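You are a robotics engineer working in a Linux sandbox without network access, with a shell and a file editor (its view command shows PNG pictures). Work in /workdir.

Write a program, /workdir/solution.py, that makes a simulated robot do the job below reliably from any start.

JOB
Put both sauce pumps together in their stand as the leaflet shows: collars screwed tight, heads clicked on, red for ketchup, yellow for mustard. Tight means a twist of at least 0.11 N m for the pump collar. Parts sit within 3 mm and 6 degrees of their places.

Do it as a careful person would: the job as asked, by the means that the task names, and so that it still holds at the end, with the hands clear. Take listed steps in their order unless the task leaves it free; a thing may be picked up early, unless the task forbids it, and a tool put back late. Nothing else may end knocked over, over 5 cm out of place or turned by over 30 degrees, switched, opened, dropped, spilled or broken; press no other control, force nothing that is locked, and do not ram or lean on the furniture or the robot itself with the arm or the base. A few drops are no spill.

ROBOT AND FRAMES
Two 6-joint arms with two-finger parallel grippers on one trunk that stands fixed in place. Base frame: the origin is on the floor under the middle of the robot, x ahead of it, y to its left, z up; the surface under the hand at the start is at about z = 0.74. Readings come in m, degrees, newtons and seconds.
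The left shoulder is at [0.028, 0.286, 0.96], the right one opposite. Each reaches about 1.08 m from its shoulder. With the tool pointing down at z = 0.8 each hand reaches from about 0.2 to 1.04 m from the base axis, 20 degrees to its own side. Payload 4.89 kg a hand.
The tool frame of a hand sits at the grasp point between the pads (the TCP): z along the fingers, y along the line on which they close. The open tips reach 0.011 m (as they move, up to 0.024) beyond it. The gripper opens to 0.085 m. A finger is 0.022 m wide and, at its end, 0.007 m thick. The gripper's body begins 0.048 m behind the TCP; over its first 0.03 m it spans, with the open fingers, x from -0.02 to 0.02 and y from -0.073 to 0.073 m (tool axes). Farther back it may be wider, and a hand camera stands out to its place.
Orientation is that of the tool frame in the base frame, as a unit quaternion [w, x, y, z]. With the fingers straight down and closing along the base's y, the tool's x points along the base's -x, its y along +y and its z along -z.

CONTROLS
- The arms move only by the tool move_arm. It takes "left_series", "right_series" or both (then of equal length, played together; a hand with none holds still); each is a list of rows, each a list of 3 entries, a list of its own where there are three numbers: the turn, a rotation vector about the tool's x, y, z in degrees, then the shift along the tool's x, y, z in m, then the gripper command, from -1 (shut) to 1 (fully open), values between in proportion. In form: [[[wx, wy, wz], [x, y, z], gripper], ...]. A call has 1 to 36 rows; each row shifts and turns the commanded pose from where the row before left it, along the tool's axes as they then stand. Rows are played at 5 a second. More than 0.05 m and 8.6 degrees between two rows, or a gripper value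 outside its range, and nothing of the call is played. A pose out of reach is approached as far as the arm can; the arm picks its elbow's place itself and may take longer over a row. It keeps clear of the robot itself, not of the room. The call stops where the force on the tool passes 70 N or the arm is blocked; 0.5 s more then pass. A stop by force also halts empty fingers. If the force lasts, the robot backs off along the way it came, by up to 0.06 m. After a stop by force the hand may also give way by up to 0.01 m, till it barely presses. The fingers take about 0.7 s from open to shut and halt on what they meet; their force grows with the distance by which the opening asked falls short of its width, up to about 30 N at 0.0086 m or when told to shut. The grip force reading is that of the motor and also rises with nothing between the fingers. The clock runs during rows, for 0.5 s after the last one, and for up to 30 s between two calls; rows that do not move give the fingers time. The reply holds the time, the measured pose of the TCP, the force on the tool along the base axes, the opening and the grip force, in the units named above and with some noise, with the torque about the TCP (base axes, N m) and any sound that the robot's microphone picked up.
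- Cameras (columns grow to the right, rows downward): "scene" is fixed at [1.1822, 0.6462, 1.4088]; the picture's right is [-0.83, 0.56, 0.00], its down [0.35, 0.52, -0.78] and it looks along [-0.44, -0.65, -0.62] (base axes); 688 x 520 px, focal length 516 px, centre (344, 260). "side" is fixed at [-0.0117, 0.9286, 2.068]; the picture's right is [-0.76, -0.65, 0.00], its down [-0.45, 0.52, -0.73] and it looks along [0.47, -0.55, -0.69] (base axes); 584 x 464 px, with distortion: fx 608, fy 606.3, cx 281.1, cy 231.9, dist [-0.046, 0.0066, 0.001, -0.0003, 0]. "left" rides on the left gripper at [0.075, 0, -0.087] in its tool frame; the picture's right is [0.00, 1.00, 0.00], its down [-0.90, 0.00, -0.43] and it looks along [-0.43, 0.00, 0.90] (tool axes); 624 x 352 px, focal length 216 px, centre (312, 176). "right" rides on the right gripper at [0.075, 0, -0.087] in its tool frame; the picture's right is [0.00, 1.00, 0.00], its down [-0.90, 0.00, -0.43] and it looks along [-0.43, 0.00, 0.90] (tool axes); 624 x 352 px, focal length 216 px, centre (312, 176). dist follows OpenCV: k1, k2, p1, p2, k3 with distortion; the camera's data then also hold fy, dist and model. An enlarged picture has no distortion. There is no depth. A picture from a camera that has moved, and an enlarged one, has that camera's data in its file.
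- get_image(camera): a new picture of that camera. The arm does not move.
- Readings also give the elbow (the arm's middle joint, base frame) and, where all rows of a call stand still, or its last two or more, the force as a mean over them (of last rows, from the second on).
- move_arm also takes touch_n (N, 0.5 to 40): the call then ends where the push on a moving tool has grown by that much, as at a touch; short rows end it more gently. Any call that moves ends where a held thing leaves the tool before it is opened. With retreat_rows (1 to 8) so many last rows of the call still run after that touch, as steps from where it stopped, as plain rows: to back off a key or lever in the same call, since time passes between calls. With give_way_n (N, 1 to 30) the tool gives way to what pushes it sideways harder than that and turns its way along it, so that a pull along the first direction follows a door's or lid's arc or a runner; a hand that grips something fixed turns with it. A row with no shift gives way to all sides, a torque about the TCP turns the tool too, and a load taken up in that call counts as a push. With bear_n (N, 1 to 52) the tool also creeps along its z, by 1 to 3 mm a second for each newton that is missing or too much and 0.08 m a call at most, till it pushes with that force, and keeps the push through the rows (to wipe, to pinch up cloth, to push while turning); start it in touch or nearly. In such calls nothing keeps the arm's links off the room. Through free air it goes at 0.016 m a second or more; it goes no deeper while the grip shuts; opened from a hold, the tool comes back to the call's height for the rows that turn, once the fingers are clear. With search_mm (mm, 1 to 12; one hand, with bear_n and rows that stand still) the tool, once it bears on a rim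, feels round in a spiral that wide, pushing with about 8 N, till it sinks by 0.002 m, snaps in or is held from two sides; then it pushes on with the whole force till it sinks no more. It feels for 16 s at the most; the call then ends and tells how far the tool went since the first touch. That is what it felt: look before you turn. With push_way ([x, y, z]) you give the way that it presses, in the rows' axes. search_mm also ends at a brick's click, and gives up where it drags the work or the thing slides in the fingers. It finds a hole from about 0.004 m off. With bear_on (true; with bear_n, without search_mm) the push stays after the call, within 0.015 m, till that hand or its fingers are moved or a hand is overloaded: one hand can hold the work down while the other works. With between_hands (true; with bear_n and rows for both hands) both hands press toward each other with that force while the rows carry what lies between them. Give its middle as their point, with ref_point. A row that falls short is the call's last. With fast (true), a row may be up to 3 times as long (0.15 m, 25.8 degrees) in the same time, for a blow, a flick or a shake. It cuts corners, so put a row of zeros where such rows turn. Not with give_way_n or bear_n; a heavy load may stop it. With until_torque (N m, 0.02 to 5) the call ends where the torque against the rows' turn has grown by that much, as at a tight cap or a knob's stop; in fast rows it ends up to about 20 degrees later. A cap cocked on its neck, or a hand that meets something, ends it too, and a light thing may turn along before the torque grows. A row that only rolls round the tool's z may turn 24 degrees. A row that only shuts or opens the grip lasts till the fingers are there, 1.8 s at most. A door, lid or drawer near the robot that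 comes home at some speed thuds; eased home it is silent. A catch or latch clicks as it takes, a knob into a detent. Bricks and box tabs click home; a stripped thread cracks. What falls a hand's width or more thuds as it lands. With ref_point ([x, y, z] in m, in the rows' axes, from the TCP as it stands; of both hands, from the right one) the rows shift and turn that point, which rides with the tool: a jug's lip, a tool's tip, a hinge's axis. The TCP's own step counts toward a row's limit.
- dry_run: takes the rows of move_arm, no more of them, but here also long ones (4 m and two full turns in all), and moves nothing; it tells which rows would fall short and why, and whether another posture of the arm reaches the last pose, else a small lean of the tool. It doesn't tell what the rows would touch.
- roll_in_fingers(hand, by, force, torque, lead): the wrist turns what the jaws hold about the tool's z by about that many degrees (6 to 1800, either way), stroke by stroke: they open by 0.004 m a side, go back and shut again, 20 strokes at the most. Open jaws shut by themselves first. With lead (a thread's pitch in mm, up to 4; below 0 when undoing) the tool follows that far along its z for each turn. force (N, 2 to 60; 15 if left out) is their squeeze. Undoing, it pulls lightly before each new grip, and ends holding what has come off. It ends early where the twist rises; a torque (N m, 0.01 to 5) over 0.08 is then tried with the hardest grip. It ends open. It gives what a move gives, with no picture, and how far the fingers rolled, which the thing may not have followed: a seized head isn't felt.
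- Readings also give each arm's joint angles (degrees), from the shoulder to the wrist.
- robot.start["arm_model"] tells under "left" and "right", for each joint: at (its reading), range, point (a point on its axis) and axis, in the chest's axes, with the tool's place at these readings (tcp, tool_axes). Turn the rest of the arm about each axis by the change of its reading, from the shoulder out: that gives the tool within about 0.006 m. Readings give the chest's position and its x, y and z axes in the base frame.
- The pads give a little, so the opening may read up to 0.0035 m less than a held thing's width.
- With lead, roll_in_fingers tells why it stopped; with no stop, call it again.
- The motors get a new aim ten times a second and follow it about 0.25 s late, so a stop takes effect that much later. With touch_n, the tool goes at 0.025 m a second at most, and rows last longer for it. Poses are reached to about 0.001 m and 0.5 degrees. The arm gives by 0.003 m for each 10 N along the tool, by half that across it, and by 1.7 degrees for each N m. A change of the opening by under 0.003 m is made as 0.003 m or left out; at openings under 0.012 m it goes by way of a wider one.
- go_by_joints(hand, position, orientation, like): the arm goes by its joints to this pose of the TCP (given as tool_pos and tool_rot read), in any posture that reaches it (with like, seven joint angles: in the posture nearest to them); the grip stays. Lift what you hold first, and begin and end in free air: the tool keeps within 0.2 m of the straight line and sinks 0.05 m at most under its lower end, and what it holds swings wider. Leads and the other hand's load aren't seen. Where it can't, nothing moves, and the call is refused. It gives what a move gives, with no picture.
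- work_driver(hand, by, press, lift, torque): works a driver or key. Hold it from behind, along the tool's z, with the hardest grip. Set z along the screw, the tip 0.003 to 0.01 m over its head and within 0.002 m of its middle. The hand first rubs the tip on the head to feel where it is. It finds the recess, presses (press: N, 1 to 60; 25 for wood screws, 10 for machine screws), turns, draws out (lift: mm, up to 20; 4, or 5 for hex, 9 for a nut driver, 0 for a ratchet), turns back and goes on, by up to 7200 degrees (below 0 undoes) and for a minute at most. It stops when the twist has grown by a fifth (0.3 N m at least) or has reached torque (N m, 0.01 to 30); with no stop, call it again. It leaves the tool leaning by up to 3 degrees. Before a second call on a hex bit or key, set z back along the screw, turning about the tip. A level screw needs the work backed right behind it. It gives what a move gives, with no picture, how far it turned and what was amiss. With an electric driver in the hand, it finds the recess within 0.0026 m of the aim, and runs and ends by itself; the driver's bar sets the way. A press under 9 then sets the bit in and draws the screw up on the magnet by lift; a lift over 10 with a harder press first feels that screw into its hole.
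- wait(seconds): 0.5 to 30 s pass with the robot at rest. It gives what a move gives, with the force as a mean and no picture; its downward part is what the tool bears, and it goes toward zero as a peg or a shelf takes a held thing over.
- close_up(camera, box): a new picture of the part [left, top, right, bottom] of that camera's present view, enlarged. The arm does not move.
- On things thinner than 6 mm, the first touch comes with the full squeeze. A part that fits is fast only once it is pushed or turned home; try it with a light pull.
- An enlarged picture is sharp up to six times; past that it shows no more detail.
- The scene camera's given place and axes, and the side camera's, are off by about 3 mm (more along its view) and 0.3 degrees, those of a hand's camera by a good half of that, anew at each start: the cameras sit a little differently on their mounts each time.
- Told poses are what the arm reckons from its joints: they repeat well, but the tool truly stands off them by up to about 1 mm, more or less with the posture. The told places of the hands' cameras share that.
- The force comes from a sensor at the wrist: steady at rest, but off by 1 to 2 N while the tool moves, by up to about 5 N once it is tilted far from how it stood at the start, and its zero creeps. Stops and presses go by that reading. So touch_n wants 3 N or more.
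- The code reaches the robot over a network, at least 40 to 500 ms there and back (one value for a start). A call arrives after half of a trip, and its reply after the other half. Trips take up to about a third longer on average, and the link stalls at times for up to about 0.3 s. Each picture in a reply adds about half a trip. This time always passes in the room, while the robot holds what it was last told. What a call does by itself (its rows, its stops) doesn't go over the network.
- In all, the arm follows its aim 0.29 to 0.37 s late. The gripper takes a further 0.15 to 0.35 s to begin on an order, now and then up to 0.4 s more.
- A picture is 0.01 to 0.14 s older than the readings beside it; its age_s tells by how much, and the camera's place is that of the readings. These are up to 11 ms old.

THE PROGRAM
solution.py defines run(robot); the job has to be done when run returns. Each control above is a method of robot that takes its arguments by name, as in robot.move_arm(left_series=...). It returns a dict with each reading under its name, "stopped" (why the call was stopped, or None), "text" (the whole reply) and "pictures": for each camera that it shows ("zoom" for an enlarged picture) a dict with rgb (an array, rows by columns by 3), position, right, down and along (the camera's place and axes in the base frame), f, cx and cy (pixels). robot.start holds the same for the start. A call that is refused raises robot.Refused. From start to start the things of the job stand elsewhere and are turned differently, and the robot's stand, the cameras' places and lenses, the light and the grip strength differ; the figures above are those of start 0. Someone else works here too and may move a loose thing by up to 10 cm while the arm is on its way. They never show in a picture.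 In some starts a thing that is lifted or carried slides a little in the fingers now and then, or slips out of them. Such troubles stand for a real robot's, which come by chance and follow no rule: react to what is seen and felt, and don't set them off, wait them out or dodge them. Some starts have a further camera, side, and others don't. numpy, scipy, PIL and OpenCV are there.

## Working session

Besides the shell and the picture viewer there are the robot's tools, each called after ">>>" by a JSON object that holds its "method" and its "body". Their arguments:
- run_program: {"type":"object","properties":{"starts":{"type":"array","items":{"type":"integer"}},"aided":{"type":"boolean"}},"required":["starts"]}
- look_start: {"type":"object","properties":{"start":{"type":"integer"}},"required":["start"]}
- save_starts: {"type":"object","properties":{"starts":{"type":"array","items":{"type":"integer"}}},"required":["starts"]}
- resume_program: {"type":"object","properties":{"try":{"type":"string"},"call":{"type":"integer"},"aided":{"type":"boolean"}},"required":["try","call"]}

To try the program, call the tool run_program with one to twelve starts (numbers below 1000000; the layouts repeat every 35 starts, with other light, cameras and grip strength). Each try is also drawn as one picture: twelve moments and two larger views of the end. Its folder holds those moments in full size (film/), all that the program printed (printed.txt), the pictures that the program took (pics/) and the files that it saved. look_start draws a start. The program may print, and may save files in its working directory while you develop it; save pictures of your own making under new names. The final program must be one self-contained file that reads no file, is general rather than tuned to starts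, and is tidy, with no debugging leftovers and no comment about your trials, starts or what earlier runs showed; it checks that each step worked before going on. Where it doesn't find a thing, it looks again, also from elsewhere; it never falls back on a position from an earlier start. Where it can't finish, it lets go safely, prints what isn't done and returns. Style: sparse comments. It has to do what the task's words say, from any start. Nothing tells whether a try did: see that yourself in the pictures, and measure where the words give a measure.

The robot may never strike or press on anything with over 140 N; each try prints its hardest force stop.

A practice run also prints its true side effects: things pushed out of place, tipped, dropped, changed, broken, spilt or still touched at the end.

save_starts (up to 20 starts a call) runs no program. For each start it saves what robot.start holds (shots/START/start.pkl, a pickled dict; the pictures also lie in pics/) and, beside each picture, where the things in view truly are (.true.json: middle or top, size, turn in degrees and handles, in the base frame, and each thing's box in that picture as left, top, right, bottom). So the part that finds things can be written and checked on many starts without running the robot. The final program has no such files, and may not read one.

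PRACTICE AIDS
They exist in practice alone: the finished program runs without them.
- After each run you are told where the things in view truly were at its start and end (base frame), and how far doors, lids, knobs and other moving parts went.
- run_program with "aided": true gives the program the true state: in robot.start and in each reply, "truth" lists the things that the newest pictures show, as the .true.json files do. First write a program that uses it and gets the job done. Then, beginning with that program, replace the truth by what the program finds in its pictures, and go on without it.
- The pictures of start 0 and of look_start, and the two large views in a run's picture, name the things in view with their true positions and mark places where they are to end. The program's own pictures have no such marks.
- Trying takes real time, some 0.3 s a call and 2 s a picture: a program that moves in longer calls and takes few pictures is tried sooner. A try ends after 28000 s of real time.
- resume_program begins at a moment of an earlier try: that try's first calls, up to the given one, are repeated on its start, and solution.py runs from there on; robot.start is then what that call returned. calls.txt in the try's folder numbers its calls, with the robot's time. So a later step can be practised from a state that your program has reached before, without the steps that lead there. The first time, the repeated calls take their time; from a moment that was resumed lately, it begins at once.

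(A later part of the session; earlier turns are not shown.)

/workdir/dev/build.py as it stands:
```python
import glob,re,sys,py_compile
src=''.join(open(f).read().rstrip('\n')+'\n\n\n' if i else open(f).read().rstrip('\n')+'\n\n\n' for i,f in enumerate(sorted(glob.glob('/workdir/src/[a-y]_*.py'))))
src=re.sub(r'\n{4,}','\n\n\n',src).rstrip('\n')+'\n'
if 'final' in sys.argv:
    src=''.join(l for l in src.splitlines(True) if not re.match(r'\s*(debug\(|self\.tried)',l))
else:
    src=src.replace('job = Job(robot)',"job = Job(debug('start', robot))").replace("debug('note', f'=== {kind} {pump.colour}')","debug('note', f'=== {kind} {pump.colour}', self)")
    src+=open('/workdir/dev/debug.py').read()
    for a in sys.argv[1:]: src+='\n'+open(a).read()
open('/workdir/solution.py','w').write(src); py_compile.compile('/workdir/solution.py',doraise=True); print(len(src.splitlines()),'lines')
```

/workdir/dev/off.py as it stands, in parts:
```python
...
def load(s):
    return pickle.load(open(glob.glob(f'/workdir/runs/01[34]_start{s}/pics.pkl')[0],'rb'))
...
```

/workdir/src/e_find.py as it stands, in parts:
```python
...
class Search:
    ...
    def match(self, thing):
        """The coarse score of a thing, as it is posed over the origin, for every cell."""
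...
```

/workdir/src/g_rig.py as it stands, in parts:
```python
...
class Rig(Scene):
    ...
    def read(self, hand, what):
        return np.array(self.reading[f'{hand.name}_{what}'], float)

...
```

>>> {"method": "run_program", "body": {"starts": [70,71,72,73,74,75,76,77,78,79,80,81], "aided": false}}

```text
start 70: the program ran to its end; ended at 996 s after 445 calls; force stops 0; side effects: none; picture: runs/038_start70/film.png
truly, at the start (base frame, m): sauce pump stand middle [0.755, -0.042, 0.765], turned -107.0 degrees; sauce jar middle [0.965, 0.309, 0.79], turned 76.0 degrees; steel jar cover middle [0.93, 0.175, 0.759], turned -90.0 degrees; pump barrel middle [0.803, 0.284, 0.801], turned 2.0 degrees; valve ball middle [0.814, 0.201, 0.756], turned -21.0 degrees; pump spring middle [0.846, 0.344, 0.773], turned -174.0 degrees; pump plunger middle [0.858, 0.27, 0.787], turned -95.0 degrees; sauce jar middle [0.977, -0.455, 0.79], turned -55.0 degrees; steel jar cover middle [0.928, -0.266, 0.759], turned -15.0 degrees; pump barrel middle [0.843, -0.443, 0.801], turned 75.0 degrees; valve ball middle [0.831, -0.205, 0.748], turned -21.0 degrees; pump spring middle [0.666, -0.456, 0.75], turned 79.0 degrees; pump plunger middle [0.807, -0.168, 0.748], turned 1.0 degrees; pump collar middle [0.696, 0.241, 0.754], turned 86.0 degrees; red pump head middle [0.732, 0.329, 0.759], turned -91.0 degrees; pump collar middle [0.72, -0.319, 0.756], turned 151.0 degrees
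truly, at the end (base frame, m): sauce pump stand middle [0.755, -0.042, 0.765], turned -107.0 degrees; sauce jar middle [0.773, 0.016, 0.79], turned 2.0 degrees; steel jar cover middle [0.774, 0.016, 0.838], turned -60.0 degrees; pump barrel middle [0.774, 0.015, 0.817], turned 12.0 degrees; valve ball middle [0.774, 0.014, 0.777], turned 36.0 degrees; pump spring middle [0.773, 0.015, 0.812], turned 178.0 degrees; pump plunger middle [0.773, 0.015, 0.876], turned 94.0 degrees; sauce jar middle [0.738, -0.1, 0.79], turned 51.0 degrees; steel jar cover middle [0.739, -0.1, 0.838], turned -58.0 degrees; pump barrel middle [0.739, -0.101, 0.817], turned 47.0 degrees; valve ball middle [0.739, -0.101, 0.777], turned -120.0 degrees; pump spring middle [0.739, -0.101, 0.812], turned -2.0 degrees; pump plunger middle [0.739, -0.101, 0.876], turned 136.0 degrees; pump collar middle [0.774, 0.015, 0.867], turned 66.0 degrees; red pump head middle [0.756, 0.02, 0.915], turned -107.0 degrees; pump collar middle [0.739, -0.101, 0.867], turned -95.0 degrees
Mishap: the plunger has slipped out.
Mishap: the head has slipped out.
Both pumps are assembled.

start 71: the program ran to its end; ended at 817 s after 385 calls; force stops 0; side effects: none; picture: runs/038_start71/film.png
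truly, at the start (base frame, m): sauce pump stand middle [0.654, -0.062, 0.765], turned -94.0 degrees; sauce jar middle [0.917, 0.373, 0.789], turned -56.0 degrees; steel jar cover middle [0.88, 0.175, 0.759], turned -90.0 degrees; pump barrel middle [0.792, 0.354, 0.801], turned -56.0 degrees; valve ball middle [0.725, 0.271, 0.756], turned -13.0 degrees; pump spring middle [0.675, 0.252, 0.773], turned -26.0 degrees; pump plunger middle [0.779, 0.118, 0.787], turned -5.0 degrees; sauce jar middle [0.873, -0.398, 0.79], turned -128.0 degrees; steel jar cover middle [0.847, -0.219, 0.759], turned -78.0 degrees; pump barrel middle [0.775, -0.41, 0.801], turned -90.0 degrees; valve ball middle [0.563, -0.316, 0.748], turned 132.0 degrees; pump spring middle [0.765, -0.22, 0.773], turned 159.0 degrees; pump plunger middle [0.715, -0.24, 0.787], turned -63.0 degrees; pump collar middle [0.73, 0.119, 0.756], turned 178.0 degrees; red pump head middle [0.709, 0.382, 0.753], turned -139.0 degrees; pump collar middle [0.716, -0.333, 0.756], turned 77.0 degrees
truly, at the end (base frame, m): sauce pump stand middle [0.654, -0.062, 0.765], turned -94.0 degrees; sauce jar middle [0.66, -0.002, 0.79], turned -138.0 degrees; steel jar cover middle [0.66, -0.002, 0.838], turned -138.0 degrees; pump barrel middle [0.66, -0.002, 0.817], turned -62.0 degrees; valve ball middle [0.66, -0.002, 0.777], turned -53.0 degrees; pump spring middle [0.66, -0.002, 0.812], turned 58.0 degrees; pump plunger middle [0.66, -0.002, 0.876], turned -36.0 degrees; sauce jar middle [0.651, -0.122, 0.79], turned -8.0 degrees; steel jar cover middle [0.65, -0.121, 0.838], turned -109.0 degrees; pump barrel middle [0.65, -0.12, 0.817], turned -75.0 degrees; valve ball middle [0.649, -0.12, 0.777], turned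 88.0 degrees; pump spring middle [0.65, -0.12, 0.812], turned 173.0 degrees; pump plunger middle [0.65, -0.12, 0.876], turned -64.0 degrees; pump collar middle [0.66, -0.002, 0.867], turned 167.0 degrees; red pump head middle [0.644, -0.001, 0.916], turned -94.0 degrees; pump collar middle [0.65, -0.12, 0.867], turned 160.0 degrees
Both pumps are assembled.

start 72: the program ran to its end; ended at 859 s after 360 calls; force stops 0; side effects: none; picture: runs/038_start72/film.png
truly, at the start (base frame, m): sauce pump stand middle [0.741, 0.009, 0.765], turned -98.0 degrees; sauce jar middle [0.874, 0.393, 0.79], turned -67.0 degrees; steel jar cover middle [0.88, 0.225, 0.759], turned -90.0 degrees; pump barrel middle [0.762, 0.328, 0.801], turned -105.0 degrees; valve ball middle [0.676, 0.173, 0.756], turned -146.0 degrees; pump spring middle [0.919, 0.298, 0.773], turned 158.0 degrees; pump plunger middle [0.767, 0.177, 0.787], turned -16.0 degrees; sauce jar middle [0.885, -0.416, 0.79], turned 161.0 degrees; steel jar cover middle [0.88, -0.225, 0.759], turned -90.0 degrees; pump barrel middle [0.699, -0.17, 0.801], turned 152.0 degrees; valve ball middle [0.846, -0.174, 0.756], turned 123.0 degrees; pump spring middle [0.751, -0.245, 0.773], turned 104.0 degrees; pump plunger middle [0.74, -0.292, 0.787], turned -54.0 degrees; pump collar middle [0.722, 0.254, 0.756], turned 8.0 degrees; red pump head middle [0.681, 0.374, 0.759], turned -43.0 degrees; pump collar middle [0.648, -0.244, 0.754], turned -21.0 degrees
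truly, at the end (base frame, m): sauce pump stand middle [0.741, 0.009, 0.765], turned -98.0 degrees; sauce jar middle [0.751, 0.068, 0.79], turned -173.0 degrees; steel jar cover middle [0.752, 0.068, 0.838], turned -120.0 degrees; pump barrel middle [0.752, 0.068, 0.817], turned -105.0 degrees; valve ball middle [0.753, 0.068, 0.777], turned -147.0 degrees; pump spring middle [0.752, 0.068, 0.812], turned 172.0 degrees; pump plunger middle [0.753, 0.068, 0.876], turned 12.0 degrees; sauce jar middle [0.732, -0.05, 0.79], turned -21.0 degrees; steel jar cover middle [0.732, -0.049, 0.838], turned -134.0 degrees; pump barrel middle [0.731, -0.049, 0.817], turned 164.0 degrees; valve ball middle [0.732, -0.05, 0.777], turned 128.0 degrees; pump spring middle [0.731, -0.049, 0.812], turned 66.0 degrees; pump plunger middle [0.731, -0.049, 0.876], turned -24.0 degrees; pump collar middle [0.752, 0.068, 0.867], turned -30.0 degrees; red pump head middle [0.737, 0.07, 0.915], turned -97.0 degrees; pump collar middle [0.731, -0.049, 0.867], turned 1.0 degrees
Both pumps are assembled.

start 73: the program ran to its end; ended at 1218 s after 600 calls; force stops 0; side effects: none; picture: runs/038_start73/film.png
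truly, at the start (base frame, m): sauce pump stand middle [0.811, 0.009, 0.765], turned -88.0 degrees; sauce jar middle [0.959, 0.417, 0.789], turned 152.0 degrees; steel jar cover middle [0.93, 0.225, 0.759], turned -90.0 degrees; pump barrel middle [0.825, 0.36, 0.801], turned -90.0 degrees; valve ball middle [0.853, 0.237, 0.756], turned -38.0 degrees; pump spring middle [0.715, 0.138, 0.75], turned 0.0 degrees; pump plunger middle [0.859, 0.304, 0.787], turned 40.0 degrees; sauce jar middle [0.998, -0.391, 0.789], turned 127.0 degrees; steel jar cover middle [0.93, -0.225, 0.759], turned -90.0 degrees; pump barrel middle [0.647, -0.234, 0.758], turned 111.0 degrees; valve ball middle [0.76, -0.154, 0.748], turned 2.0 degrees; pump spring middle [0.884, -0.394, 0.773], turned 22.0 degrees; pump plunger middle [0.646, -0.272, 0.748], turned -82.0 degrees; pump collar middle [0.738, 0.269, 0.756], turned 26.0 degrees; red pump head middle [0.74, 0.425, 0.754], turned -153.0 degrees; pump collar middle [0.75, -0.28, 0.756], turned -90.0 degrees
truly, at the end (base frame, m): sauce pump stand middle [0.811, 0.009, 0.765], turned -88.0 degrees; sauce jar middle [0.811, 0.069, 0.79], turned 41.0 degrees; steel jar cover middle [0.812, 0.069, 0.838], turned -74.0 degrees; pump barrel middle [0.812, 0.069, 0.817], turned -98.0 degrees; valve ball middle [0.813, 0.069, 0.777], turned -98.0 degrees; pump spring middle [0.812, 0.069, 0.812], turned -24.0 degrees; pump plunger middle [0.813, 0.069, 0.876], turned -41.0 degrees; sauce jar middle [0.812, -0.053, 0.79], turned 157.0 degrees; steel jar cover middle [0.812, -0.054, 0.838], turned -106.0 degrees; pump barrel middle [0.813, -0.054, 0.817], turned 25.0 degrees; valve ball middle [0.813, -0.054, 0.777], turned 25.0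 degrees; pump spring middle [0.813, -0.054, 0.812], turned 33.0 degrees; pump plunger middle [0.813, -0.054, 0.876], turned 169.0 degrees; pump collar middle [0.812, 0.069, 0.867], turned -67.0 degrees; red pump head middle [0.796, 0.068, 0.916], turned -88.0 degrees; pump collar middle [0.813, -0.054, 0.867], turned 6.0 degrees
Mishap: the ball is not where it was.
Mishap: the plunger caught on its way down.
Mishap: the plunger caught on its way down.
Mishap: the head does not sit right.
Both pumps are assembled.

start 74: the program ran to its end; ended at 843 s after 358 calls; force stops 0; side effects: none; picture: runs/038_start74/film.png
truly, at the start (base frame, m): sauce pump stand middle [0.765, -0.005, 0.765], turned -91.0 degrees; sauce jar middle [0.989, 0.417, 0.789], turned -104.0 degrees; steel jar cover middle [0.93, 0.225, 0.759], turned -90.0 degrees; pump barrel middle [0.787, 0.46, 0.758], turned 180.0 degrees; valve ball middle [0.767, 0.181, 0.756], turned 56.0 degrees; pump spring middle [0.854, 0.2, 0.773], turned 99.0 degrees; pump plunger middle [0.904, 0.347, 0.787], turned 21.0 degrees; sauce jar middle [1.002, -0.404, 0.788], turned -86.0 degrees; steel jar cover middle [0.93, -0.225, 0.759], turned -90.0 degrees; pump barrel middle [0.824, -0.167, 0.801], turned -176.0 degrees; valve ball middle [0.822, -0.252, 0.756], turned 133.0 degrees; pump spring middle [0.884, -0.418, 0.765], turned 170.0 degrees; pump plunger middle [0.81, -0.462, 0.748], turned 6.0 degrees; pump collar middle [0.692, 0.254, 0.753], turned 102.0 degrees; red pump head middle [0.758, 0.317, 0.759], turned 0.0 degrees; pump collar middle [0.737, -0.274, 0.756], turned 42.0 degrees
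truly, at the end (base frame, m): sauce pump stand middle [0.765, -0.005, 0.765], turned -91.0 degrees; sauce jar middle [0.766, 0.055, 0.79], turned -171.0 degrees; steel jar cover middle [0.766, 0.055, 0.838], turned -123.0 degrees; pump barrel middle [0.766, 0.054, 0.817], turned 62.0 degrees; valve ball middle [0.767, 0.054, 0.777], turned 66.0 degrees; pump spring middle [0.766, 0.054, 0.812], turned 116.0 degrees; pump plunger middle [0.766, 0.053, 0.876], turned -6.0 degrees; sauce jar middle [0.763, -0.065, 0.79], turned -49.0 degrees; steel jar cover middle [0.763, -0.065, 0.838], turned -75.0 degrees; pump barrel middle [0.763, -0.065, 0.817], turned 165.0 degrees; valve ball middle [0.763, -0.065, 0.777], turned 58.0 degrees; pump spring middle [0.763, -0.066, 0.812], turned 161.0 degrees; pump plunger middle [0.763, -0.066, 0.876], turned 61.0 degrees; pump collar middle [0.766, 0.054, 0.867], turned 98.0 degrees; red pump head middle [0.749, 0.053, 0.915], turned -91.0 degrees; pump collar middle [0.763, -0.065, 0.867], turned -177.0 degrees
Both pumps are assembled.

start 75: the program ran to its end; ended at 867 s after 354 calls; force stops 0; side effects: none; picture: runs/038_start75/film.png
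truly, at the start (base frame, m): sauce pump stand middle [0.704, 0.012, 0.765], turned -93.0 degrees; sauce jar middle [0.913, 0.399, 0.79], turned 145.0 degrees; steel jar cover middle [0.88, 0.225, 0.759], turned -90.0 degrees; pump barrel middle [0.776, 0.316, 0.801], turned -136.0 degrees; valve ball middle [0.699, 0.186, 0.756], turned -157.0 degrees; pump spring middle [0.695, 0.279, 0.773], turned -117.0 degrees; pump plunger middle [0.644, 0.182, 0.779], turned 157.0 degrees; sauce jar middle [0.88, -0.34, 0.79], turned -90.0 degrees; steel jar cover middle [0.857, -0.22, 0.759], turned 24.0 degrees; pump barrel middle [0.715, -0.334, 0.801], turned 17.0 degrees; valve ball middle [0.758, -0.153, 0.748], turned -167.0 degrees; pump spring middle [0.716, -0.282, 0.773], turned -4.0 degrees; pump plunger middle [0.586, -0.195, 0.748], turned -78.0 degrees; pump collar middle [0.786, 0.398, 0.756], turned -170.0 degrees; red pump head middle [0.665, 0.406, 0.753], turned 8.0 degrees; pump collar middle [0.713, -0.158, 0.755], turned 176.0 degrees
truly, at the end (base frame, m): sauce pump stand middle [0.704, 0.012, 0.765], turned -93.0 degrees; sauce jar middle [0.707, 0.071, 0.79], turned 56.0 degrees; steel jar cover middle [0.707, 0.072, 0.838], turned -60.0 degrees; pump barrel middle [0.707, 0.071, 0.817], turned -165.0 degrees; valve ball middle [0.707, 0.07, 0.777], turned -111.0 degrees; pump spring middle [0.708, 0.071, 0.812], turned -97.0 degrees; pump plunger middle [0.708, 0.071, 0.876], turned 113.0 degrees; sauce jar middle [0.702, -0.049, 0.79], turned 14.0 degrees; steel jar cover middle [0.702, -0.048, 0.838], turned 24.0 degrees; pump barrel middle [0.703, -0.049, 0.817], turned 45.0 degrees; valve ball middle [0.702, -0.049, 0.777], turned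 -61.0 degrees; pump spring middle [0.703, -0.049, 0.812], turned 36.0 degrees; pump plunger middle [0.703, -0.049, 0.876], turned 139.0 degrees; pump collar middle [0.707, 0.071, 0.867], turned -87.0 degrees; red pump head middle [0.692, 0.073, 0.916], turned -93.0 degrees; pump collar middle [0.703, -0.049, 0.867], turned 114.0 degrees
Both pumps are assembled.

start 76: the program ran to its end; ended at 880 s after 394 calls; force stops 0; side effects: none; picture: runs/038_start76/film.png
truly, at the start (base frame, m): sauce pump stand middle [0.72, 0.005, 0.765], turned -92.0 degrees; sauce jar middle [0.846, 0.424, 0.788], turned 130.0 degrees; steel jar cover middle [0.88, 0.225, 0.759], turned -90.0 degrees; pump barrel middle [0.716, 0.361, 0.801], turned 69.0 degrees; valve ball middle [0.797, 0.265, 0.756], turned -34.0 degrees; pump spring middle [0.681, 0.139, 0.755], turned -12.0 degrees; pump plunger middle [0.803, 0.193, 0.787], turned -178.0 degrees; sauce jar middle [0.951, -0.363, 0.788], turned 126.0 degrees; steel jar cover middle [0.88, -0.225, 0.759], turned -90.0 degrees; pump barrel middle [0.775, -0.175, 0.801], turned -91.0 degrees; valve ball middle [0.718, -0.152, 0.748], turned 176.0 degrees; pump spring middle [0.684, -0.172, 0.773], turned -11.0 degrees; pump plunger middle [0.69, -0.28, 0.787], turned 42.0 degrees; pump collar middle [0.73, 0.28, 0.756], turned -27.0 degrees; red pump head middle [0.63, 0.357, 0.754], turned -84.0 degrees; pump collar middle [0.821, -0.324, 0.756], turned 12.0 degrees
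truly, at the end (base frame, m): sauce pump stand middle [0.72, 0.005, 0.765], turned -92.0 degrees; sauce jar middle [0.723, 0.065, 0.79], turned 48.0 degrees; steel jar cover middle [0.724, 0.065, 0.838], turned -87.0 degrees; pump barrel middle [0.725, 0.065, 0.817], turned 75.0 degrees; valve ball middle [0.724, 0.065, 0.777], turned 2.0 degrees; pump spring middle [0.725, 0.065, 0.812], turned -45.0 degrees; pump plunger middle [0.724, 0.064, 0.876], turned 123.0 degrees; sauce jar middle [0.719, -0.056, 0.79], turned 155.0 degrees; steel jar cover middle [0.719, -0.055, 0.838], turned -134.0 degrees; pump barrel middle [0.72, -0.056, 0.817], turned -74.0 degrees; valve ball middle [0.719, -0.056, 0.777], turned 128.0 degrees; pump spring middle [0.72, -0.056, 0.812], turned 27.0 degrees; pump plunger middle [0.72, -0.057, 0.876], turned 72.0 degrees; pump collar middle [0.725, 0.065, 0.867], turned -50.0 degrees; red pump head middle [0.708, 0.064, 0.916], turned -91.0 degrees; pump collar middle [0.72, -0.056, 0.867], turned 129.0 degrees
Both pumps are assembled.

start 77: the program ran to its end; ended at 790 s after 380 calls; force stops 0; side effects: none; picture: runs/038_start77/film.png
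truly, at the start (base frame, m): sauce pump stand middle [0.78, 0.05, 0.765], turned -90.0 degrees; sauce jar middle [0.947, 0.425, 0.789], turned 22.0 degrees; steel jar cover middle [0.88, 0.275, 0.759], turned -90.0 degrees; pump barrel middle [0.811, 0.378, 0.801], turned -77.0 degrees; valve ball middle [0.685, 0.465, 0.748], turned -11.0 degrees; pump spring middle [0.844, 0.435, 0.773], turned -67.0 degrees; pump plunger middle [0.717, 0.301, 0.787], turned -38.0 degrees; sauce jar middle [0.951, -0.304, 0.788], turned 29.0 degrees; steel jar cover middle [0.88, -0.175, 0.759], turned -90.0 degrees; pump barrel middle [0.671, -0.41, 0.758], turned -84.0 degrees; valve ball middle [0.812, -0.13, 0.756], turned 95.0 degrees; pump spring middle [0.733, -0.227, 0.773], turned 124.0 degrees; pump plunger middle [0.758, -0.101, 0.779], turned 164.0 degrees; pump collar middle [0.753, 0.208, 0.755], turned 101.0 degrees; red pump head middle [0.775, 0.46, 0.759], turned -70.0 degrees; pump collar middle [0.699, -0.159, 0.756], turned -177.0 degrees
truly, at the end (base frame, m): sauce pump stand middle [0.78, 0.05, 0.765], turned -90.0 degrees; sauce jar middle [0.781, 0.109, 0.79], turned -44.0 degrees; steel jar cover middle [0.782, 0.109, 0.838], turned -105.0 degrees; pump barrel middle [0.783, 0.109, 0.817], turned -37.0 degrees; valve ball middle [0.784, 0.108, 0.777], turned 63.0 degrees; pump spring middle [0.783, 0.108, 0.812], turned -38.0 degrees; pump plunger middle [0.783, 0.108, 0.876], turned -91.0 degrees; sauce jar middle [0.781, -0.01, 0.79], turned 58.0 degrees; steel jar cover middle [0.781, -0.01, 0.838], turned -71.0 degrees; pump barrel middle [0.781, -0.01, 0.817], turned 16.0 degrees; valve ball middle [0.78, -0.011, 0.777], turned 64.0 degrees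; pump spring middle [0.781, -0.011, 0.812], turned 115.0 degrees; pump plunger middle [0.78, -0.011, 0.876], turned 129.0 degrees; pump collar middle [0.783, 0.109, 0.867], turned 176.0 degrees; red pump head middle [0.767, 0.108, 0.916], turned -90.0 degrees; pump collar middle [0.781, -0.01, 0.867], turned 137.0 degrees
Both pumps are assembled.

start 78: the program ran to its end; ended at 929 s after 397 calls; force stops 0; side effects: none; picture: runs/038_start78/film.png
truly, at the start (base frame, m): sauce pump stand middle [0.699, 0.037, 0.765], turned -96.0 degrees; sauce jar middle [0.883, 0.432, 0.79], turned -102.0 degrees; steel jar cover middle [0.88, 0.275, 0.759], turned -90.0 degrees; pump barrel middle [0.609, 0.298, 0.758], turned 46.0 degrees; valve ball middle [0.737, 0.335, 0.756], turned -120.0 degrees; pump spring middle [0.755, 0.187, 0.75], turned 172.0 degrees; pump plunger middle [0.759, 0.376, 0.787], turned -7.0 degrees; sauce jar middle [0.903, -0.371, 0.789], turned 25.0 degrees; steel jar cover middle [0.865, -0.173, 0.759], turned -102.0 degrees; pump barrel middle [0.647, -0.369, 0.793], turned -165.0 degrees; valve ball middle [0.658, -0.152, 0.756], turned -70.0 degrees; pump spring middle [0.644, -0.199, 0.765], turned -10.0 degrees; pump plunger middle [0.743, -0.35, 0.787], turned 33.0 degrees; pump collar middle [0.675, 0.33, 0.756], turned -22.0 degrees; red pump head middle [0.764, 0.485, 0.752], turned -174.0 degrees; pump collar middle [0.717, -0.25, 0.756], turned 99.0 degrees
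truly, at the end (base frame, m): sauce pump stand middle [0.699, 0.037, 0.765], turned -96.0 degrees; sauce jar middle [0.705, 0.098, 0.79], turned 167.0 degrees; steel jar cover middle [0.706, 0.097, 0.838], turned 165.0 degrees; pump barrel middle [0.706, 0.097, 0.817], turned 151.0 degrees; valve ball middle [0.707, 0.097, 0.777], turned -156.0 degrees; pump spring middle [0.706, 0.097, 0.812], turned 65.0 degrees; pump plunger middle [0.706, 0.097, 0.876], turned -81.0 degrees; sauce jar middle [0.693, -0.023, 0.79], turned -171.0 degrees; steel jar cover middle [0.693, -0.024, 0.838], turned 48.0 degrees; pump barrel middle [0.693, -0.025, 0.817], turned -135.0 degrees; valve ball middle [0.693, -0.024, 0.777], turned -87.0 degrees; pump spring middle [0.693, -0.025, 0.812], turned -15.0 degrees; pump plunger middle [0.694, -0.025, 0.876], turned 63.0 degrees; pump collar middle [0.706, 0.097, 0.867], turned -30.0 degrees; red pump head middle [0.689, 0.098, 0.916], turned -95.0 degrees; pump collar middle [0.693, -0.025, 0.867], turned -133.0 degrees
Mishap: the cover could not be taken.
Both pumps are assembled.

start 79: the program ran to its end; ended at 889 s after 369 calls; force stops 0; side effects: none; picture: runs/038_start79/film.png
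truly, at the start (base frame, m): sauce pump stand middle [0.66, 0.003, 0.765], turned -64.0 degrees; sauce jar middle [0.888, 0.353, 0.79], turned 12.0 degrees; steel jar cover middle [0.88, 0.225, 0.759], turned -90.0 degrees; pump barrel middle [0.776, 0.404, 0.801], turned 21.0 degrees; valve ball middle [0.724, 0.275, 0.756], turned -140.0 degrees; pump spring middle [0.671, 0.22, 0.773], turned 139.0 degrees; pump plunger middle [0.74, 0.219, 0.787], turned -160.0 degrees; sauce jar middle [0.946, -0.385, 0.789], turned 31.0 degrees; steel jar cover middle [0.88, -0.225, 0.759], turned -90.0 degrees; pump barrel middle [0.663, -0.369, 0.801], turned 61.0 degrees; valve ball middle [0.784, -0.244, 0.756], turned -79.0 degrees; pump spring middle [0.905, -0.15, 0.765], turned -149.0 degrees; pump plunger middle [0.737, -0.221, 0.787], turned -88.0 degrees; pump collar middle [0.649, 0.283, 0.755], turned -104.0 degrees; red pump head middle [0.659, 0.392, 0.759], turned -119.0 degrees; pump collar middle [0.7, -0.28, 0.756], turned -90.0 degrees
truly, at the end (base frame, m): sauce pump stand middle [0.66, 0.003, 0.765], turned -64.0 degrees; sauce jar middle [0.635, 0.057, 0.79], turned -61.0 degrees; steel jar cover middle [0.636, 0.057, 0.838], turned -74.0 degrees; pump barrel middle [0.637, 0.057, 0.817], turned 15.0 degrees; valve ball middle [0.637, 0.057, 0.777], turned -134.0 degrees; pump spring middle [0.637, 0.057, 0.812], turned 119.0 degrees; pump plunger middle [0.637, 0.056, 0.876], turned -159.0 degrees; sauce jar middle [0.686, -0.052, 0.79], turned 61.0 degrees; steel jar cover middle [0.686, -0.051, 0.838], turned -92.0 degrees; pump barrel middle [0.685, -0.051, 0.817], turned 105.0 degrees; valve ball middle [0.685, -0.052, 0.777], turned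 -169.0 degrees; pump spring middle [0.685, -0.051, 0.812], turned -141.0 degrees; pump plunger middle [0.684, -0.052, 0.876], turned -68.0 degrees; pump collar middle [0.637, 0.057, 0.867], turned -116.0 degrees; red pump head middle [0.622, 0.048, 0.915], turned -64.0 degrees; pump collar middle [0.685, -0.051, 0.867], turned -15.0 degrees
Both pumps are assembled.

start 80: the program ran to its end; ended at 1025 s after 448 calls; force stops 0; side effects: none; picture: runs/038_start80/film.png
truly, at the start (base frame, m): sauce pump stand middle [0.727, 0.018, 0.765], turned -85.0 degrees; sauce jar middle [0.893, 0.418, 0.789], turned -14.0 degrees; steel jar cover middle [0.86, 0.282, 0.759], turned -16.0 degrees; pump barrel middle [0.778, 0.399, 0.801], turned 110.0 degrees; valve ball middle [0.836, 0.186, 0.756], turned 125.0 degrees; pump spring middle [0.697, 0.258, 0.773], turned 92.0 degrees; pump plunger middle [0.775, 0.285, 0.787], turned -90.0 degrees; sauce jar middle [0.875, -0.35, 0.79], turned -70.0 degrees; steel jar cover middle [0.88, -0.225, 0.759], turned -90.0 degrees; pump barrel middle [0.678, -0.17, 0.801], turned -72.0 degrees; valve ball middle [0.727, -0.353, 0.756], turned 8.0 degrees; pump spring middle [0.784, -0.26, 0.773], turned 140.0 degrees; pump plunger middle [0.805, -0.173, 0.787], turned 37.0 degrees; pump collar middle [0.676, 0.185, 0.756], turned 73.0 degrees; red pump head middle [0.673, 0.429, 0.754], turned -156.0 degrees; pump collar middle [0.712, -0.255, 0.756], turned -129.0 degrees
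truly, at the end (base frame, m): sauce pump stand middle [0.727, 0.018, 0.765], turned -85.0 degrees; sauce jar middle [0.722, 0.079, 0.79], turned -97.0 degrees; steel jar cover middle [0.721, 0.079, 0.838], turned -123.0 degrees; pump barrel middle [0.721, 0.079, 0.817], turned 76.0 degrees; valve ball middle [0.721, 0.079, 0.777], turned 156.0 degrees; pump spring middle [0.721, 0.079, 0.812], turned 63.0 degrees; pump plunger middle [0.721, 0.078, 0.876], turned -149.0 degrees; sauce jar middle [0.731, -0.042, 0.79], turned 34.0 degrees; steel jar cover middle [0.732, -0.043, 0.838], turned -120.0 degrees; pump barrel middle [0.731, -0.043, 0.817], turned -75.0 degrees; valve ball middle [0.731, -0.044, 0.777], turned -4.0 degrees; pump spring middle [0.732, -0.043, 0.812], turned 142.0 degrees; pump plunger middle [0.732, -0.044, 0.876], turned 131.0 degrees; pump collar middle [0.721, 0.079, 0.867], turned 154.0 degrees; red pump head middle [0.704, 0.076, 0.916], turned -85.0 degrees; pump collar middle [0.731, -0.043, 0.867], turned -75.0 degrees
Mishap: the jar has slipped out.
Mishap: the plunger cannot be taken as it lies.
Mishap: the plunger cannot be taken as it lies.
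Both pumps are assembled.

start 81: the program ran to its end; ended at 790 s after 363 calls; force stops 0; side effects: none; picture: runs/038_start81/film.png
truly, at the start (base frame, m): sauce pump stand middle [0.745, -0.01, 0.765], turned -90.0 degrees; sauce jar middle [0.88, 0.356, 0.79], turned 54.0 degrees; steel jar cover middle [0.88, 0.225, 0.759], turned -90.0 degrees; pump barrel middle [0.749, 0.463, 0.758], turned 99.0 degrees; valve ball middle [0.699, 0.15, 0.748], turned 56.0 degrees; pump spring middle [0.802, 0.195, 0.773], turned 110.0 degrees; pump plunger middle [0.803, 0.246, 0.787], turned -57.0 degrees; sauce jar middle [0.913, -0.427, 0.788], turned 152.0 degrees; steel jar cover middle [0.88, -0.225, 0.759], turned -90.0 degrees; pump barrel middle [0.815, -0.354, 0.801], turned -82.0 degrees; valve ball middle [0.896, -0.292, 0.756], turned 94.0 degrees; pump spring middle [0.677, -0.168, 0.773], turned 31.0 degrees; pump plunger middle [0.682, -0.403, 0.787], turned -77.0 degrees; pump collar middle [0.649, 0.241, 0.755], turned 33.0 degrees; red pump head middle [0.682, 0.412, 0.759], turned -152.0 degrees; pump collar middle [0.747, -0.176, 0.756], turned -8.0 degrees
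truly, at the end (base frame, m): sauce pump stand middle [0.745, -0.01, 0.765], turned -90.0 degrees; sauce jar middle [0.745, 0.05, 0.79], turned -21.0 degrees; steel jar cover middle [0.745, 0.05, 0.838], turned -123.0 degrees; pump barrel middle [0.745, 0.049, 0.817], turned -32.0 degrees; valve ball middle [0.744, 0.049, 0.777], turned 115.0 degrees; pump spring middle [0.745, 0.049, 0.812], turned 137.0 degrees; pump plunger middle [0.744, 0.048, 0.876], turned -42.0 degrees; sauce jar middle [0.745, -0.071, 0.79], turned -103.0 degrees; steel jar cover middle [0.745, -0.072, 0.838], turned -120.0 degrees; pump barrel middle [0.746, -0.071, 0.817], turned -77.0 degrees; valve ball middle [0.746, -0.071, 0.777], turned -33.0 degrees; pump spring middle [0.746, -0.072, 0.812], turned -14.0 degrees; pump plunger middle [0.746, -0.072, 0.876], turned -48.0 degrees; pump collar middle [0.745, 0.049, 0.867], turned -14.0 degrees; red pump head middle [0.727, 0.048, 0.916], turned -90.0 degrees; pump collar middle [0.746, -0.071, 0.867], turned -121.0 degrees
Both pumps are assembled.
```

```bash
cd /workdir; export OMP_NUM_THREADS=1; python3 - <<'EOF'
import pickle,glob,numpy as np
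f=sorted(glob.glob('runs/036_start16/fits/*.pkl'))[-1]
d=pickle.load(open(f,'rb'))
for t in d['truth'][:20]: print(t)
EOF
ls shots | head -50; cat shots/0/pics/*scene.true.json | head -c 1500
```

```text
{'name': 'sauce pump stand', 'centre': [0.669, 0.011, 0.765], 'size': [0.244, 0.128, 0.05], 'yaw': -78.0, 'tilt': 0, 'foot_top_z': [0.74, 0.79]}
{'name': 'sauce jar', 'centre': [0.658, 0.07, 0.79], 'size': [0.088, 0.088, 0.085], 'yaw': -167.0, 'tilt': 0, 'foot_top_z': [0.748, 0.833]}
{'name': 'steel jar cover', 'centre': [0.658, 0.07, 0.838], 'size': [0.092, 0.088, 0.022], 'yaw': -158.0, 'tilt': 0, 'foot_top_z': [0.827, 0.849]}
{'name': 'pump barrel', 'centre': [0.658, 0.071, 0.817], 'size': [0.039, 0.045, 0.106], 'yaw': 91.0, 'tilt': 0, 'foot_top_z': [0.764, 0.87]}
{'name': 'valve ball', 'centre': [0.658, 0.071, 0.777], 'size': [0.016, 0.016, 0.016], 'yaw': 80.0, 'tilt': 8, 'foot_top_z': [0.767, 0.787]}
{'name': 'pump spring', 'centre': [0.658, 0.071, 0.812], 'size': [0.02, 0.02, 0.05], 'yaw': -179.0, 'tilt': 1, 'foot_top_z': [0.787, 0.837]}
{'name': 'pump plunger', 'centre': [0.658, 0.07, 0.876], 'size': [0.021, 0.021, 0.078], 'yaw': -59.0, 'tilt': 1, 'foot_top_z': [0.837, 0.915]}
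{'name': 'sauce jar', 'centre': [0.681, -0.048, 0.79], 'size': [0.088, 0.088, 0.085], 'yaw': 96.0, 'tilt': 0, 'foot_top_z': [0.748, 0.833]}
{'name': 'steel jar cover', 'centre': [0.681, -0.048, 0.838], 'size': [0.092, 0.088, 0.022], 'yaw': -71.0, 'tilt': 0, 'foot_top_z': [0.827, 0.849]}
{'name': 'pump barrel', 'centre': [0.68, -0.048, 0.817], 'size': [0.039, 0.045, 0.106], 'yaw': 136.0, 'tilt': 0, 'foot_top_z': [0.764, 0.87]}
{'name': 'valve ball', 'centre': [0.68, -0.047, 0.777], 'size': [0.016, 0.016, 0.016], 'yaw': 96.0, 'tilt': 3, 'foot_top_z': [0.768, 0.786]}
{'name': 'pump spring', 'centre': [0.68, -0.048, 0.812], 'size': [0.02, 0.02, 0.05], 'yaw': -80.0, 'tilt': 1, 'foot_top_z': [0.787, 0.837]}
{'name': 'pump plunger', 'centre': [0.68, -0.049, 0.876], 'size': [0.021, 0.021, 0.078], 'yaw': -50.0, 'tilt': 1, 'foot_top_z': [0.837, 0.915]}
{'name': 'pump collar', 'centre': [0.658, 0.071, 0.867], 'size': [0.04, 0.038, 0.017], 'yaw': 134.0, 'tilt': 0, 'foot_top_z': [0.859, 0.876]}
{'name': 'red pump head', 'centre': [0.642, 0.066, 0.916], 'size': [0.034, 0.067, 0.022], 'yaw': -78.0, 'tilt': 1, 'foot_top_z': [0.904, 0.927]}
{'name': 'pump collar', 'centre': [0.68, -0.048, 0.867], 'size': [0.04, 0.038, 0.017], 'yaw': 21.0, 'tilt': 0, 'foot_top_z': [0.859, 0.876]}
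0
1
10
11
12
13
14
15
16
17
18
19
2
20
21
22
23
24
25
26
27
28
29
3
30
31
32
33
34
4
5
6
7
8
9
{"time_s": 0.0, "things": [{"name": "sauce pump stand", "centre": [0.755, -0.042, 0.765], "size": [0.244, 0.128, 0.05], "yaw": -107.0, "tilt": 0, "foot_top_z": [0.74, 0.79], "box": [288, 219, 380, 314]}, {"name": "sauce jar", "centre": [0.965, 0.309, 0.79], "size": [0.088, 0.088, 0.085], "yaw": 76.0, "tilt": 0, "foot_top_z": [0.748, 0.833], "box": [306, 385, 373, 477]}, {"name": "steel jar cover", "centre": [0.93, 0.175, 0.759], "size": [0.092, 0.088, 0.022], "yaw": -90.0, "tilt": 0, "foot_top_z": [0.748, 0.77], "box": [283, 349, 341, 396]}, {"name": "pump barrel", "centre": [0.803, 0.284, 0.801], "size": [0.039, 0.045, 0.106], "yaw": 2.0, "tilt": 0, "foot_top_z": [0.748, 0.854], "box": [407, 331, 437, 387]}, {"name": "valve ball", "centre": [0.814, 0.201, 0.756], "size": [0.016, 0.016, 0.016], "yaw": -21.0, "tilt": 0, "foot_top_z": [0.748, 0.764], "box": [375, 346, 384, 356]}, {"name": "pump spring", "centre": [0.846, 0.344, 0.773], "size": [0.02, 0.02, 0.05], "yaw": -174.0, "tilt": 0, "foot_top_z": [0.748, 0.798], "box": [413, 399, 431, 431]}, {"name": "pump plunger", "centre": [0.858, 0.27, 0.787], "size": [0.021, 0.021, 0.078], "yaw": -95.0, "tilt": 0, "foot_top_z": [0.748, 0.826], "box": [377, 359, 391, 400]}, {"name": "sauce jar", "centre": [0.977, -0.455, 0.79], "size": [0.088, 0.088, 0.085], "yaw": -55.0, "tilt": 0, "foot_top_z": [0.748, 0.833], "box": [129, 166, 177, 217]}, {"name": "steel jar cover", "centre": [0.928, -0.266, 0.759], "size": [0.092, 0.088, 0.022], "
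```

```bash
cd /workdir; cat > dev/endoff.py <<'EOF'
import pickle,glob,sys,numpy as np
np.set_printoptions(precision=1,suppress=True,linewidth=200,sign=' ')
K=['sauce jar','steel jar cover','pump barrel','valve ball','pump spring','pump plunger','pump collar']
allv={}
for run in sorted(glob.glob('runs/'+sys.argv[1]+'_start*')):
    fs=sorted(glob.glob(run+'/fits/*.pkl'))
    if not fs: continue
    tr=pickle.load(open(fs[-1],'rb'))['truth']
    st=[t for t in tr if 'stand' in t['name']]
    if not st: continue
    st=st[0]; a=np.radians(st['yaw']); R=np.array([[np.cos(a),np.sin(a)],[-np.sin(a),np.cos(a)]])
    for s in (-1,1):
        row=[]
        for k in K:
            c=[R@(np.array(t['centre'][:2])-st['centre'][:2])*1000-(60*s,0) for t in tr if t['name']==k]
            c=[x for x in c if np.linalg.norm(x)<10]
            if c: row.append(f'{c[0]}'); allv.setdefault((s,k),[]).append(c[0])
        print(run[5:],'red' if s<0 else 'yel',' '.join(row))
for k,v in allv.items():
    v=np.array(v); print(k,v.mean(0),v.std(0),'max',np.linalg.norm(v,axis=1).max().round(1))
EOF
python3 dev/endoff.py 036
```

```text
036_start10 red [-0.2  0.2] [-0.2  0.2] [-1.2  0.3] [-0.1  1.2] [-1.2  0.3] [-0.1  1.2] [-1.2  0.3]
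036_start10 yel [ 0.1 -1.2] [ 0.1 -1.2] [ 1.1 -1.3] [ 1.1 -1.3] [ 1.2 -0.3] [ 2.2 -0.4] [ 1.1 -1.3]
036_start11 red [-0.  0.] [-1.  1.] [-1.  1.] [-2.  1.] [-1.  1.] [-1.  0.] [-1.  1.]
036_start11 yel [ 0. -0.] [ 0. -0.] [ 0. -0.] [ 0.  1.] [ 0. -0.] [ 0.  1.] [ 0. -0.]
036_start16 red [ 0.   1.5] [ 0.   1.5] [-1.   1.7] [-1.   1.7] [-1.   1.7] [ 0.   1.5] [-1.   1.7]
036_start16 yel [ 0.2 -0.5] [ 0.2 -0.5] [-0.  -1.5] [-1.  -1.3] [-0.  -1.5] [ 1.  -1.7] [-0.  -1.5]
036_start17 red [ 1.  0.] [ 2.  0.] [ 3.  0.] [ 4.  0.] [ 3.  0.] [ 3. -1.] [ 3.  0.]
036_start17 yel [ 1.  1.] [ 1.  1.] [ 1.  2.] [ 1.  2.] [ 1.  2.] [ 1.  3.] [ 1.  2.]
036_start18 red [-0.1  1.5] [-0.1  1.5] [-0.1  1.5] [ 0.6  2.7] [-0.4  2.5] [-0.4  2.5] [-0.1  1.5]
036_start18 yel [ 1.8 -0. ] [ 2.1 -1. ] [ 2.8  0.2] [ 3.8  0.4] [ 2.8  0.2] [ 2.8  0.2] [ 2.8  0.2]
036_start19 red [ 0.7  0.2] [ 0.7  0.2] [ 1.7  0.1] [ 0.7  0.2] [ 1.8  1.1] [ 1.8  1.1] [ 1.7  0.1]
036_start19 yel [ 0.2 -1.3] [ 0.2 -1.3] [ 0.2 -1.3] [ 0.2 -1.3] [ 0.2 -1.3] [ 0.1 -2.3] [ 0.2 -1.3]
036_start20 red [-1.   0.9] [-0.  2.] [-1.1  2.9] [-1.1  2.9] [-1.1  2.9] [-2.1  2.9] [-1.1  2.9]
036_start20 yel [ 0.  0.] [ 0.  0.] [-1.  0.] [-1. -1.] [-1.  0.] [ 0.  0.] [-1.  0.]
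036_start21 red [-0. -1.] [-0.  0.] [-1.  0.] [-1.  1.] [-1.  1.] [-0.  0.] [-1.  0.]
036_start21 yel [ 0.  1.] [ 1.  1.] [ 1.  1.] [ 0.  1.] [ 1.  1.] [ 1.  2.] [ 1.  1.]
036_start22 red [-0.5 -0.6] [-0.6 -1.6] [-1.6 -1.5] [-0.5 -0.6] [-1.5 -0.5] [-1.5 -0.5] [-1.6 -1.5]
036_start22 yel [-0.6 -0.2] [-0.5  0.8] [-0.5  0.8] [-0.6 -0.2] [-0.5  0.8] [-0.5  0.8] [-0.5  0.8]
036_start23 red [-0.1  0.1] [ 0.9 -0.9] [ 0.9 -0.9] [-0.1 -0.9] [ 0.9 -0.9] [-0.1 -0.9] [ 0.9 -0.9]
036_start23 yel [ 0.1  0.9] [ 1.1  0.8] [ 1.2  1.8] [ 2.2  1.7] [ 1.2  1.8] [ 1.2  1.8] [ 1.2  1.8]
036_start24 red [-0.  -0.1] [ 0.9  0.9] [ 0.9  0.9] [ 0.9  0.9] [ 0.9  0.9] [ 0.9  0.9] [ 0.9  0.9]
036_start24 yel [ 0.   0.1] [-0.   1.1] [ 0.   0.1] [ 1.   0.1] [ 1.   1.1] [ 1.   1.1] [ 0.   0.1]
036_start28 red [-0.1  0.9] [-1.1 -0.2] [-1.1  0.8] [-1.1  0.8] [-2.1  0.7] [-2.1  0.7] [-1.1  0.8]
036_start28 yel [ 1.   1.2] [ 1.   2.2] [ 1.   2.2] [ 1.   2.2] [ 1.   2.2] [ 1.   2.2] [ 1.   2.2]
(-1, 'sauce jar') [-0.   0.3] [ 0.5  0.7] max 1.5
(-1, 'steel jar cover') [ 0.1  0.4] [ 0.8  1. ] max 2.0
(-1, 'pump barrel') [-0.1  0.6] [ 1.4  1.1] max 3.1
(-1, 'valve ball') [-0.1  0.9] [ 1.5  1.1] max 4.0
(-1, 'pump spring') [-0.2  0.9] [ 1.5  1.1] max 3.1
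(-1, 'pump plunger') [-0.1  0.7] [ 1.4  1.2] max 3.6
(-1, 'pump collar') [-0.1  0.6] [ 1.4  1.1] max 3.1
(1, 'sauce jar') [ 0.3  0.1] [ 0.6  0.8] max 1.8
(1, 'steel jar cover') [ 0.5  0.2] [ 0.7  1. ] max 2.4
(1, 'pump barrel') [ 0.6  0.3] [ 1.   1.2] max 2.8
(1, 'valve ball') [ 0.6  0.3] [ 1.3  1.3] max 3.8
(1, 'pump spring') [ 0.7  0.5] [ 0.9  1.2] max 2.8
(1, 'pump plunger') [ 0.9  0.6] [ 0.9  1.5] max 3.2
(1, 'pump collar') [ 0.6  0.3] [ 1.   1.2] max 2.8
```

```bash
cd /workdir; cat > dev/drift.py <<'EOF'
import pickle,glob,sys,re,numpy as np
np.set_printoptions(precision=0,suppress=True,linewidth=200,sign=' ')
for run in sorted(glob.glob('runs/'+sys.argv[1]+'_start*')):
    log=open(run+'/log.txt').read().split('\n'); marks=[]; last=None; step=None
    for l in log:
        m=re.match(r'\s+#(\d+) (\w+) (\w+)',l)
        if m and m[2]!='survey': last=int(m[1])
        if l.strip().startswith('holder'): marks.append((step+'-placed',last))
        if l.strip().startswith('==='):
            if step: marks.append((step,last))
            step=l.strip()[4:]
    marks.append((step,last))
    for s,col in ((-1,'red'),(1,'yellow')):
        row=[]
        for name,n in marks:
            if col not in name or name.startswith(('ball','spring')): continue
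            tr=pickle.load(open(f'{run}/fits/{n:03d}.pkl','rb'))['truth']
            st=[t for t in tr if 'stand' in t['name']]
            if not st: continue
            st=st[0]; a=np.radians(st['yaw']); R=np.array([[np.cos(a),np.sin(a)],[-np.sin(a),np.cos(a)]])
            k={'jar':'sauce jar','cov':'steel jar cover'}.get(name[:3],'pump barrel')
            c=[R@(np.array(t['centre'][:2])-st['centre'][:2])*1000-(60*s,0) for t in tr if t['name']==k]
            c=[x for x in c if np.linalg.norm(x)<10]
            if c: row.append(f"{name[:3]}{'P' if 'placed' in name else ''} {c[0][0]:4.1f},{c[0][1]:4.1f}")
        print(run[9:],col[:3],' | '.join(row))
EOF
python3 dev/drift.py 036
```

```text
start10 red jar -1.3,-0.7 | cov -1.2, 0.3 | bar -0.1, 1.2 | plu -0.1, 1.2 | colP -1.1, 1.3 | col -1.2, 0.3 | hea -1.2, 0.3
start10 yel jar  0.1,-1.2 | cov  0.1,-1.2 | bar  1.2,-0.3 | plu  1.2,-0.3 | colP  2.1,-1.4 | col  1.1,-1.3 | hea  1.1,-1.3
start11 red jar -1.0, 0.0 | cov -1.0, 1.0 | bar -2.0, 1.0 | plu -2.0, 1.0 | colP -1.0, 2.0 | col -1.0, 1.0 | hea -1.0, 1.0
start11 yel jar -1.0,-1.0 | cov -1.0,-0.0 | bar -1.0,-0.0 | plu -1.0,-0.0 | colP -1.0, 1.0 | col  0.0,-0.0 | hea  0.0,-0.0
start16 red jar  0.0, 1.5 | cov  0.0, 1.5 | bar -1.0, 1.7 | plu -1.0, 1.7 | colP -2.2, 0.9 | col -1.0, 1.7 | hea -1.0, 1.7
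start16 yel jar  0.2,-0.5 | cov  0.2,-0.5 | bar  0.2,-0.5 | plu  0.2,-0.5 | colP -0.0,-1.5 | col -0.0,-1.5 | hea -0.0,-1.5
start17 red jar -0.0, 0.0 | cov -0.0, 0.0 | bar  2.0, 1.0 | plu  2.0, 0.0 | colP  3.0, 0.0 | col  3.0, 0.0 | hea  3.0, 0.0
start17 yel jar  0.0, 1.0 | cov  1.0, 1.0 | bar  1.0,-0.0 | plu  1.0,-0.0 | colP  1.0,-0.0 | col  2.0, 2.0 | hea  1.0, 2.0
start18 red jar -0.1, 1.5 | cov -0.1, 1.5 | bar  0.1, 0.5 | plu  0.1, 0.5 | colP -0.1, 1.5 | col -0.1, 1.5 | hea -0.1, 1.5
start18 yel jar  0.9,-0.3 | cov  2.1,-1.0 | bar  2.1,-1.0 | plu  2.1,-1.0 | colP  3.1,-0.8 | col  2.8, 0.2 | hea  2.8, 0.2
start19 red jar -0.4,-0.7 | cov  0.7, 0.2 | bar  0.7, 0.2 | plu  0.7, 0.2 | colP  0.7, 0.2 | col  1.7, 0.1 | hea  1.7, 0.1
start19 yel jar  0.2,-1.3 | cov  0.2,-1.3 | bar  0.2,-1.3 | plu  0.2,-1.3 | colP  1.2,-1.4 | col  0.2,-1.3 | hea  0.2,-1.3
start20 red jar -1.0, 0.9 | cov -1.0, 0.9 | bar -0.0, 2.0 | plu -0.0, 2.0 | colP -0.0, 2.0 | col -0.0, 2.0 | hea -1.1, 2.9
start20 yel jar  0.0, 0.0 | cov  0.0, 0.0 | bar  0.0, 0.0 | plu  0.0, 0.0 | colP -1.0,-1.0 | col -1.0, 0.0 | hea -1.0, 0.0
start21 red jar -0.0,-1.0 | cov -0.0,-1.0 | bar -1.0, 0.0 | plu -1.0, 0.0 | colP -1.0,-1.0 | col -1.0, 0.0 | hea -1.0, 0.0
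start21 yel jar  0.0, 1.0 | cov  0.0, 1.0 | bar  0.0,-0.0 | plu  0.0,-0.0 | colP -1.0,-1.0 | col  1.0, 1.0 | hea  1.0, 1.0
start22 red jar  0.3,-1.7 | cov -0.6,-1.6 | bar -0.6,-1.6 | plu -0.6,-1.6 | colP -0.6,-1.6 | col -0.6,-1.6 | hea -1.6,-1.5
start22 yel jar -0.6,-0.2 | cov -0.5, 0.8 | bar -0.5, 0.8 | plu -0.5, 0.8 | colP -0.3, 1.7 | col -0.5, 0.8 | hea -0.5, 0.8
start23 red jar -0.1, 0.1 | cov -0.1,-0.9 | bar  0.8,-1.9 | plu  0.8,-1.9 | colP  0.8,-1.9 | col  0.9,-0.9 | hea  0.9,-0.9
start23 yel jar  0.1, 0.9 | cov  1.1, 0.8 | bar  1.1,-0.2 | plu  1.1,-0.2 | colP  1.1,-0.2 | col  1.2, 1.8 | hea  1.2, 1.8
start24 red jar -0.0,-0.1 | cov -0.1, 0.9 | bar -0.1, 0.9 | plu -0.1, 0.9 | colP -0.1, 0.9 | col  0.9, 0.9 | hea  0.9, 0.9
start24 yel jar  0.0, 0.1 | cov -0.0, 1.1 | bar -0.0, 1.1 | plu -0.0, 1.1 | colP  0.0, 0.1 | col  0.0, 0.1 | hea  0.0, 0.1
start28 red jar -0.1, 0.9 | cov -1.2, 1.8 | bar -1.1, 0.8 | plu -1.1, 0.8 | colP -1.1, 0.8 | col -1.1, 0.8 | hea -1.1, 0.8
start28 yel jar  0.0, 1.1 | cov  0.0, 1.1 | bar  0.0, 1.1 | plu  0.0, 1.1 | colP  0.1, 0.1 | col  1.0, 1.2 | hea  1.0, 2.2
```

```bash
cd /workdir; cat dev/resume.py; cat dev/ov.py; grep -A1 "=== head red\|=== collar yellow" runs/036_start1[78]/log.txt runs/036_start20/log.txt | grep call; ls runs/036_start17/state
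```

```text
import sys,subprocess,pickle,base64
run,call,body=sys.argv[1:4]
state=base64.b64encode(open(f'/workdir/runs/{run}/state/{call}.pkl','rb').read())
open('/tmp/_res.py','w').write(f'''
import base64
def run(robot):
    S=pickle.loads(base64.b64decode({state!r}))
    spy=debug('start',robot)
    start=dict(robot.start); start['pictures']={{n:robot.get_image(camera=n)['pictures'][n] for n in SIDE}}
    spy.start=start
    job=Job(spy)
    for n,d in S['hands'].items():
        vars(job.hands[n]).update({{k:v for k,v in d.items() if k in ('aim','gap','grip','mount_error','calm')}})
    job.things=[Thing(*t[:3]) for t in S['things']]
    for t,s in zip(job.things,S['things']): t.score=s[3] if len(s)>3 else 0.4
    for p,d in zip(job.pumps,S['pumps']): p.parts={{k:job.things[i] for k,i in d.items()}}
    resumed(job,robot)

'''+open(body).read())
subprocess.run(['python3','/workdir/dev/build.py','/tmp/_res.py'])
import sys,glob,cv2,numpy as np
# usage: ov.py run_start idx... [cols]
d=f'/workdir/runs/{sys.argv[1]}/ov/'
ims=[]
for a in sys.argv[2:]:
    im=cv2.imread(glob.glob(d+f'{int(a):03d}_*')[0])
    if im.shape[0]==352:
        for k in range(im.shape[1]//624):
            p=im[:,k*624:(k+1)*624].copy(); cv2.putText(p,a,(4,18),0,0.6,(0,255,255),2); ims.append(p)
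    else: cv2.imwrite('/tmp/m.png',im); sys.exit()
if len(ims)%2: ims.append(ims[0]*0)
cv2.imwrite('/tmp/m.png',np.vstack([np.hstack(ims[i:i+2]) for i in range(0,len(ims),2)]))
runs/036_start17/log.txt-   call 335 cpu 75
runs/036_start17/log.txt-   call 383 cpu 79
runs/036_start18/log.txt-   call 300 cpu 65
runs/036_start18/log.txt-   call 347 cpu 70
runs/036_start20/log.txt-   call 272 cpu 62
runs/036_start20/log.txt-   call 320 cpu 67
109.pkl
125.pkl
143.pkl
160.pkl
178.pkl
248.pkl
264.pkl
280.pkl
3.pkl
335.pkl
383.pkl
400.pkl
44.pkl
60.pkl
76.pkl
93.pkl
```

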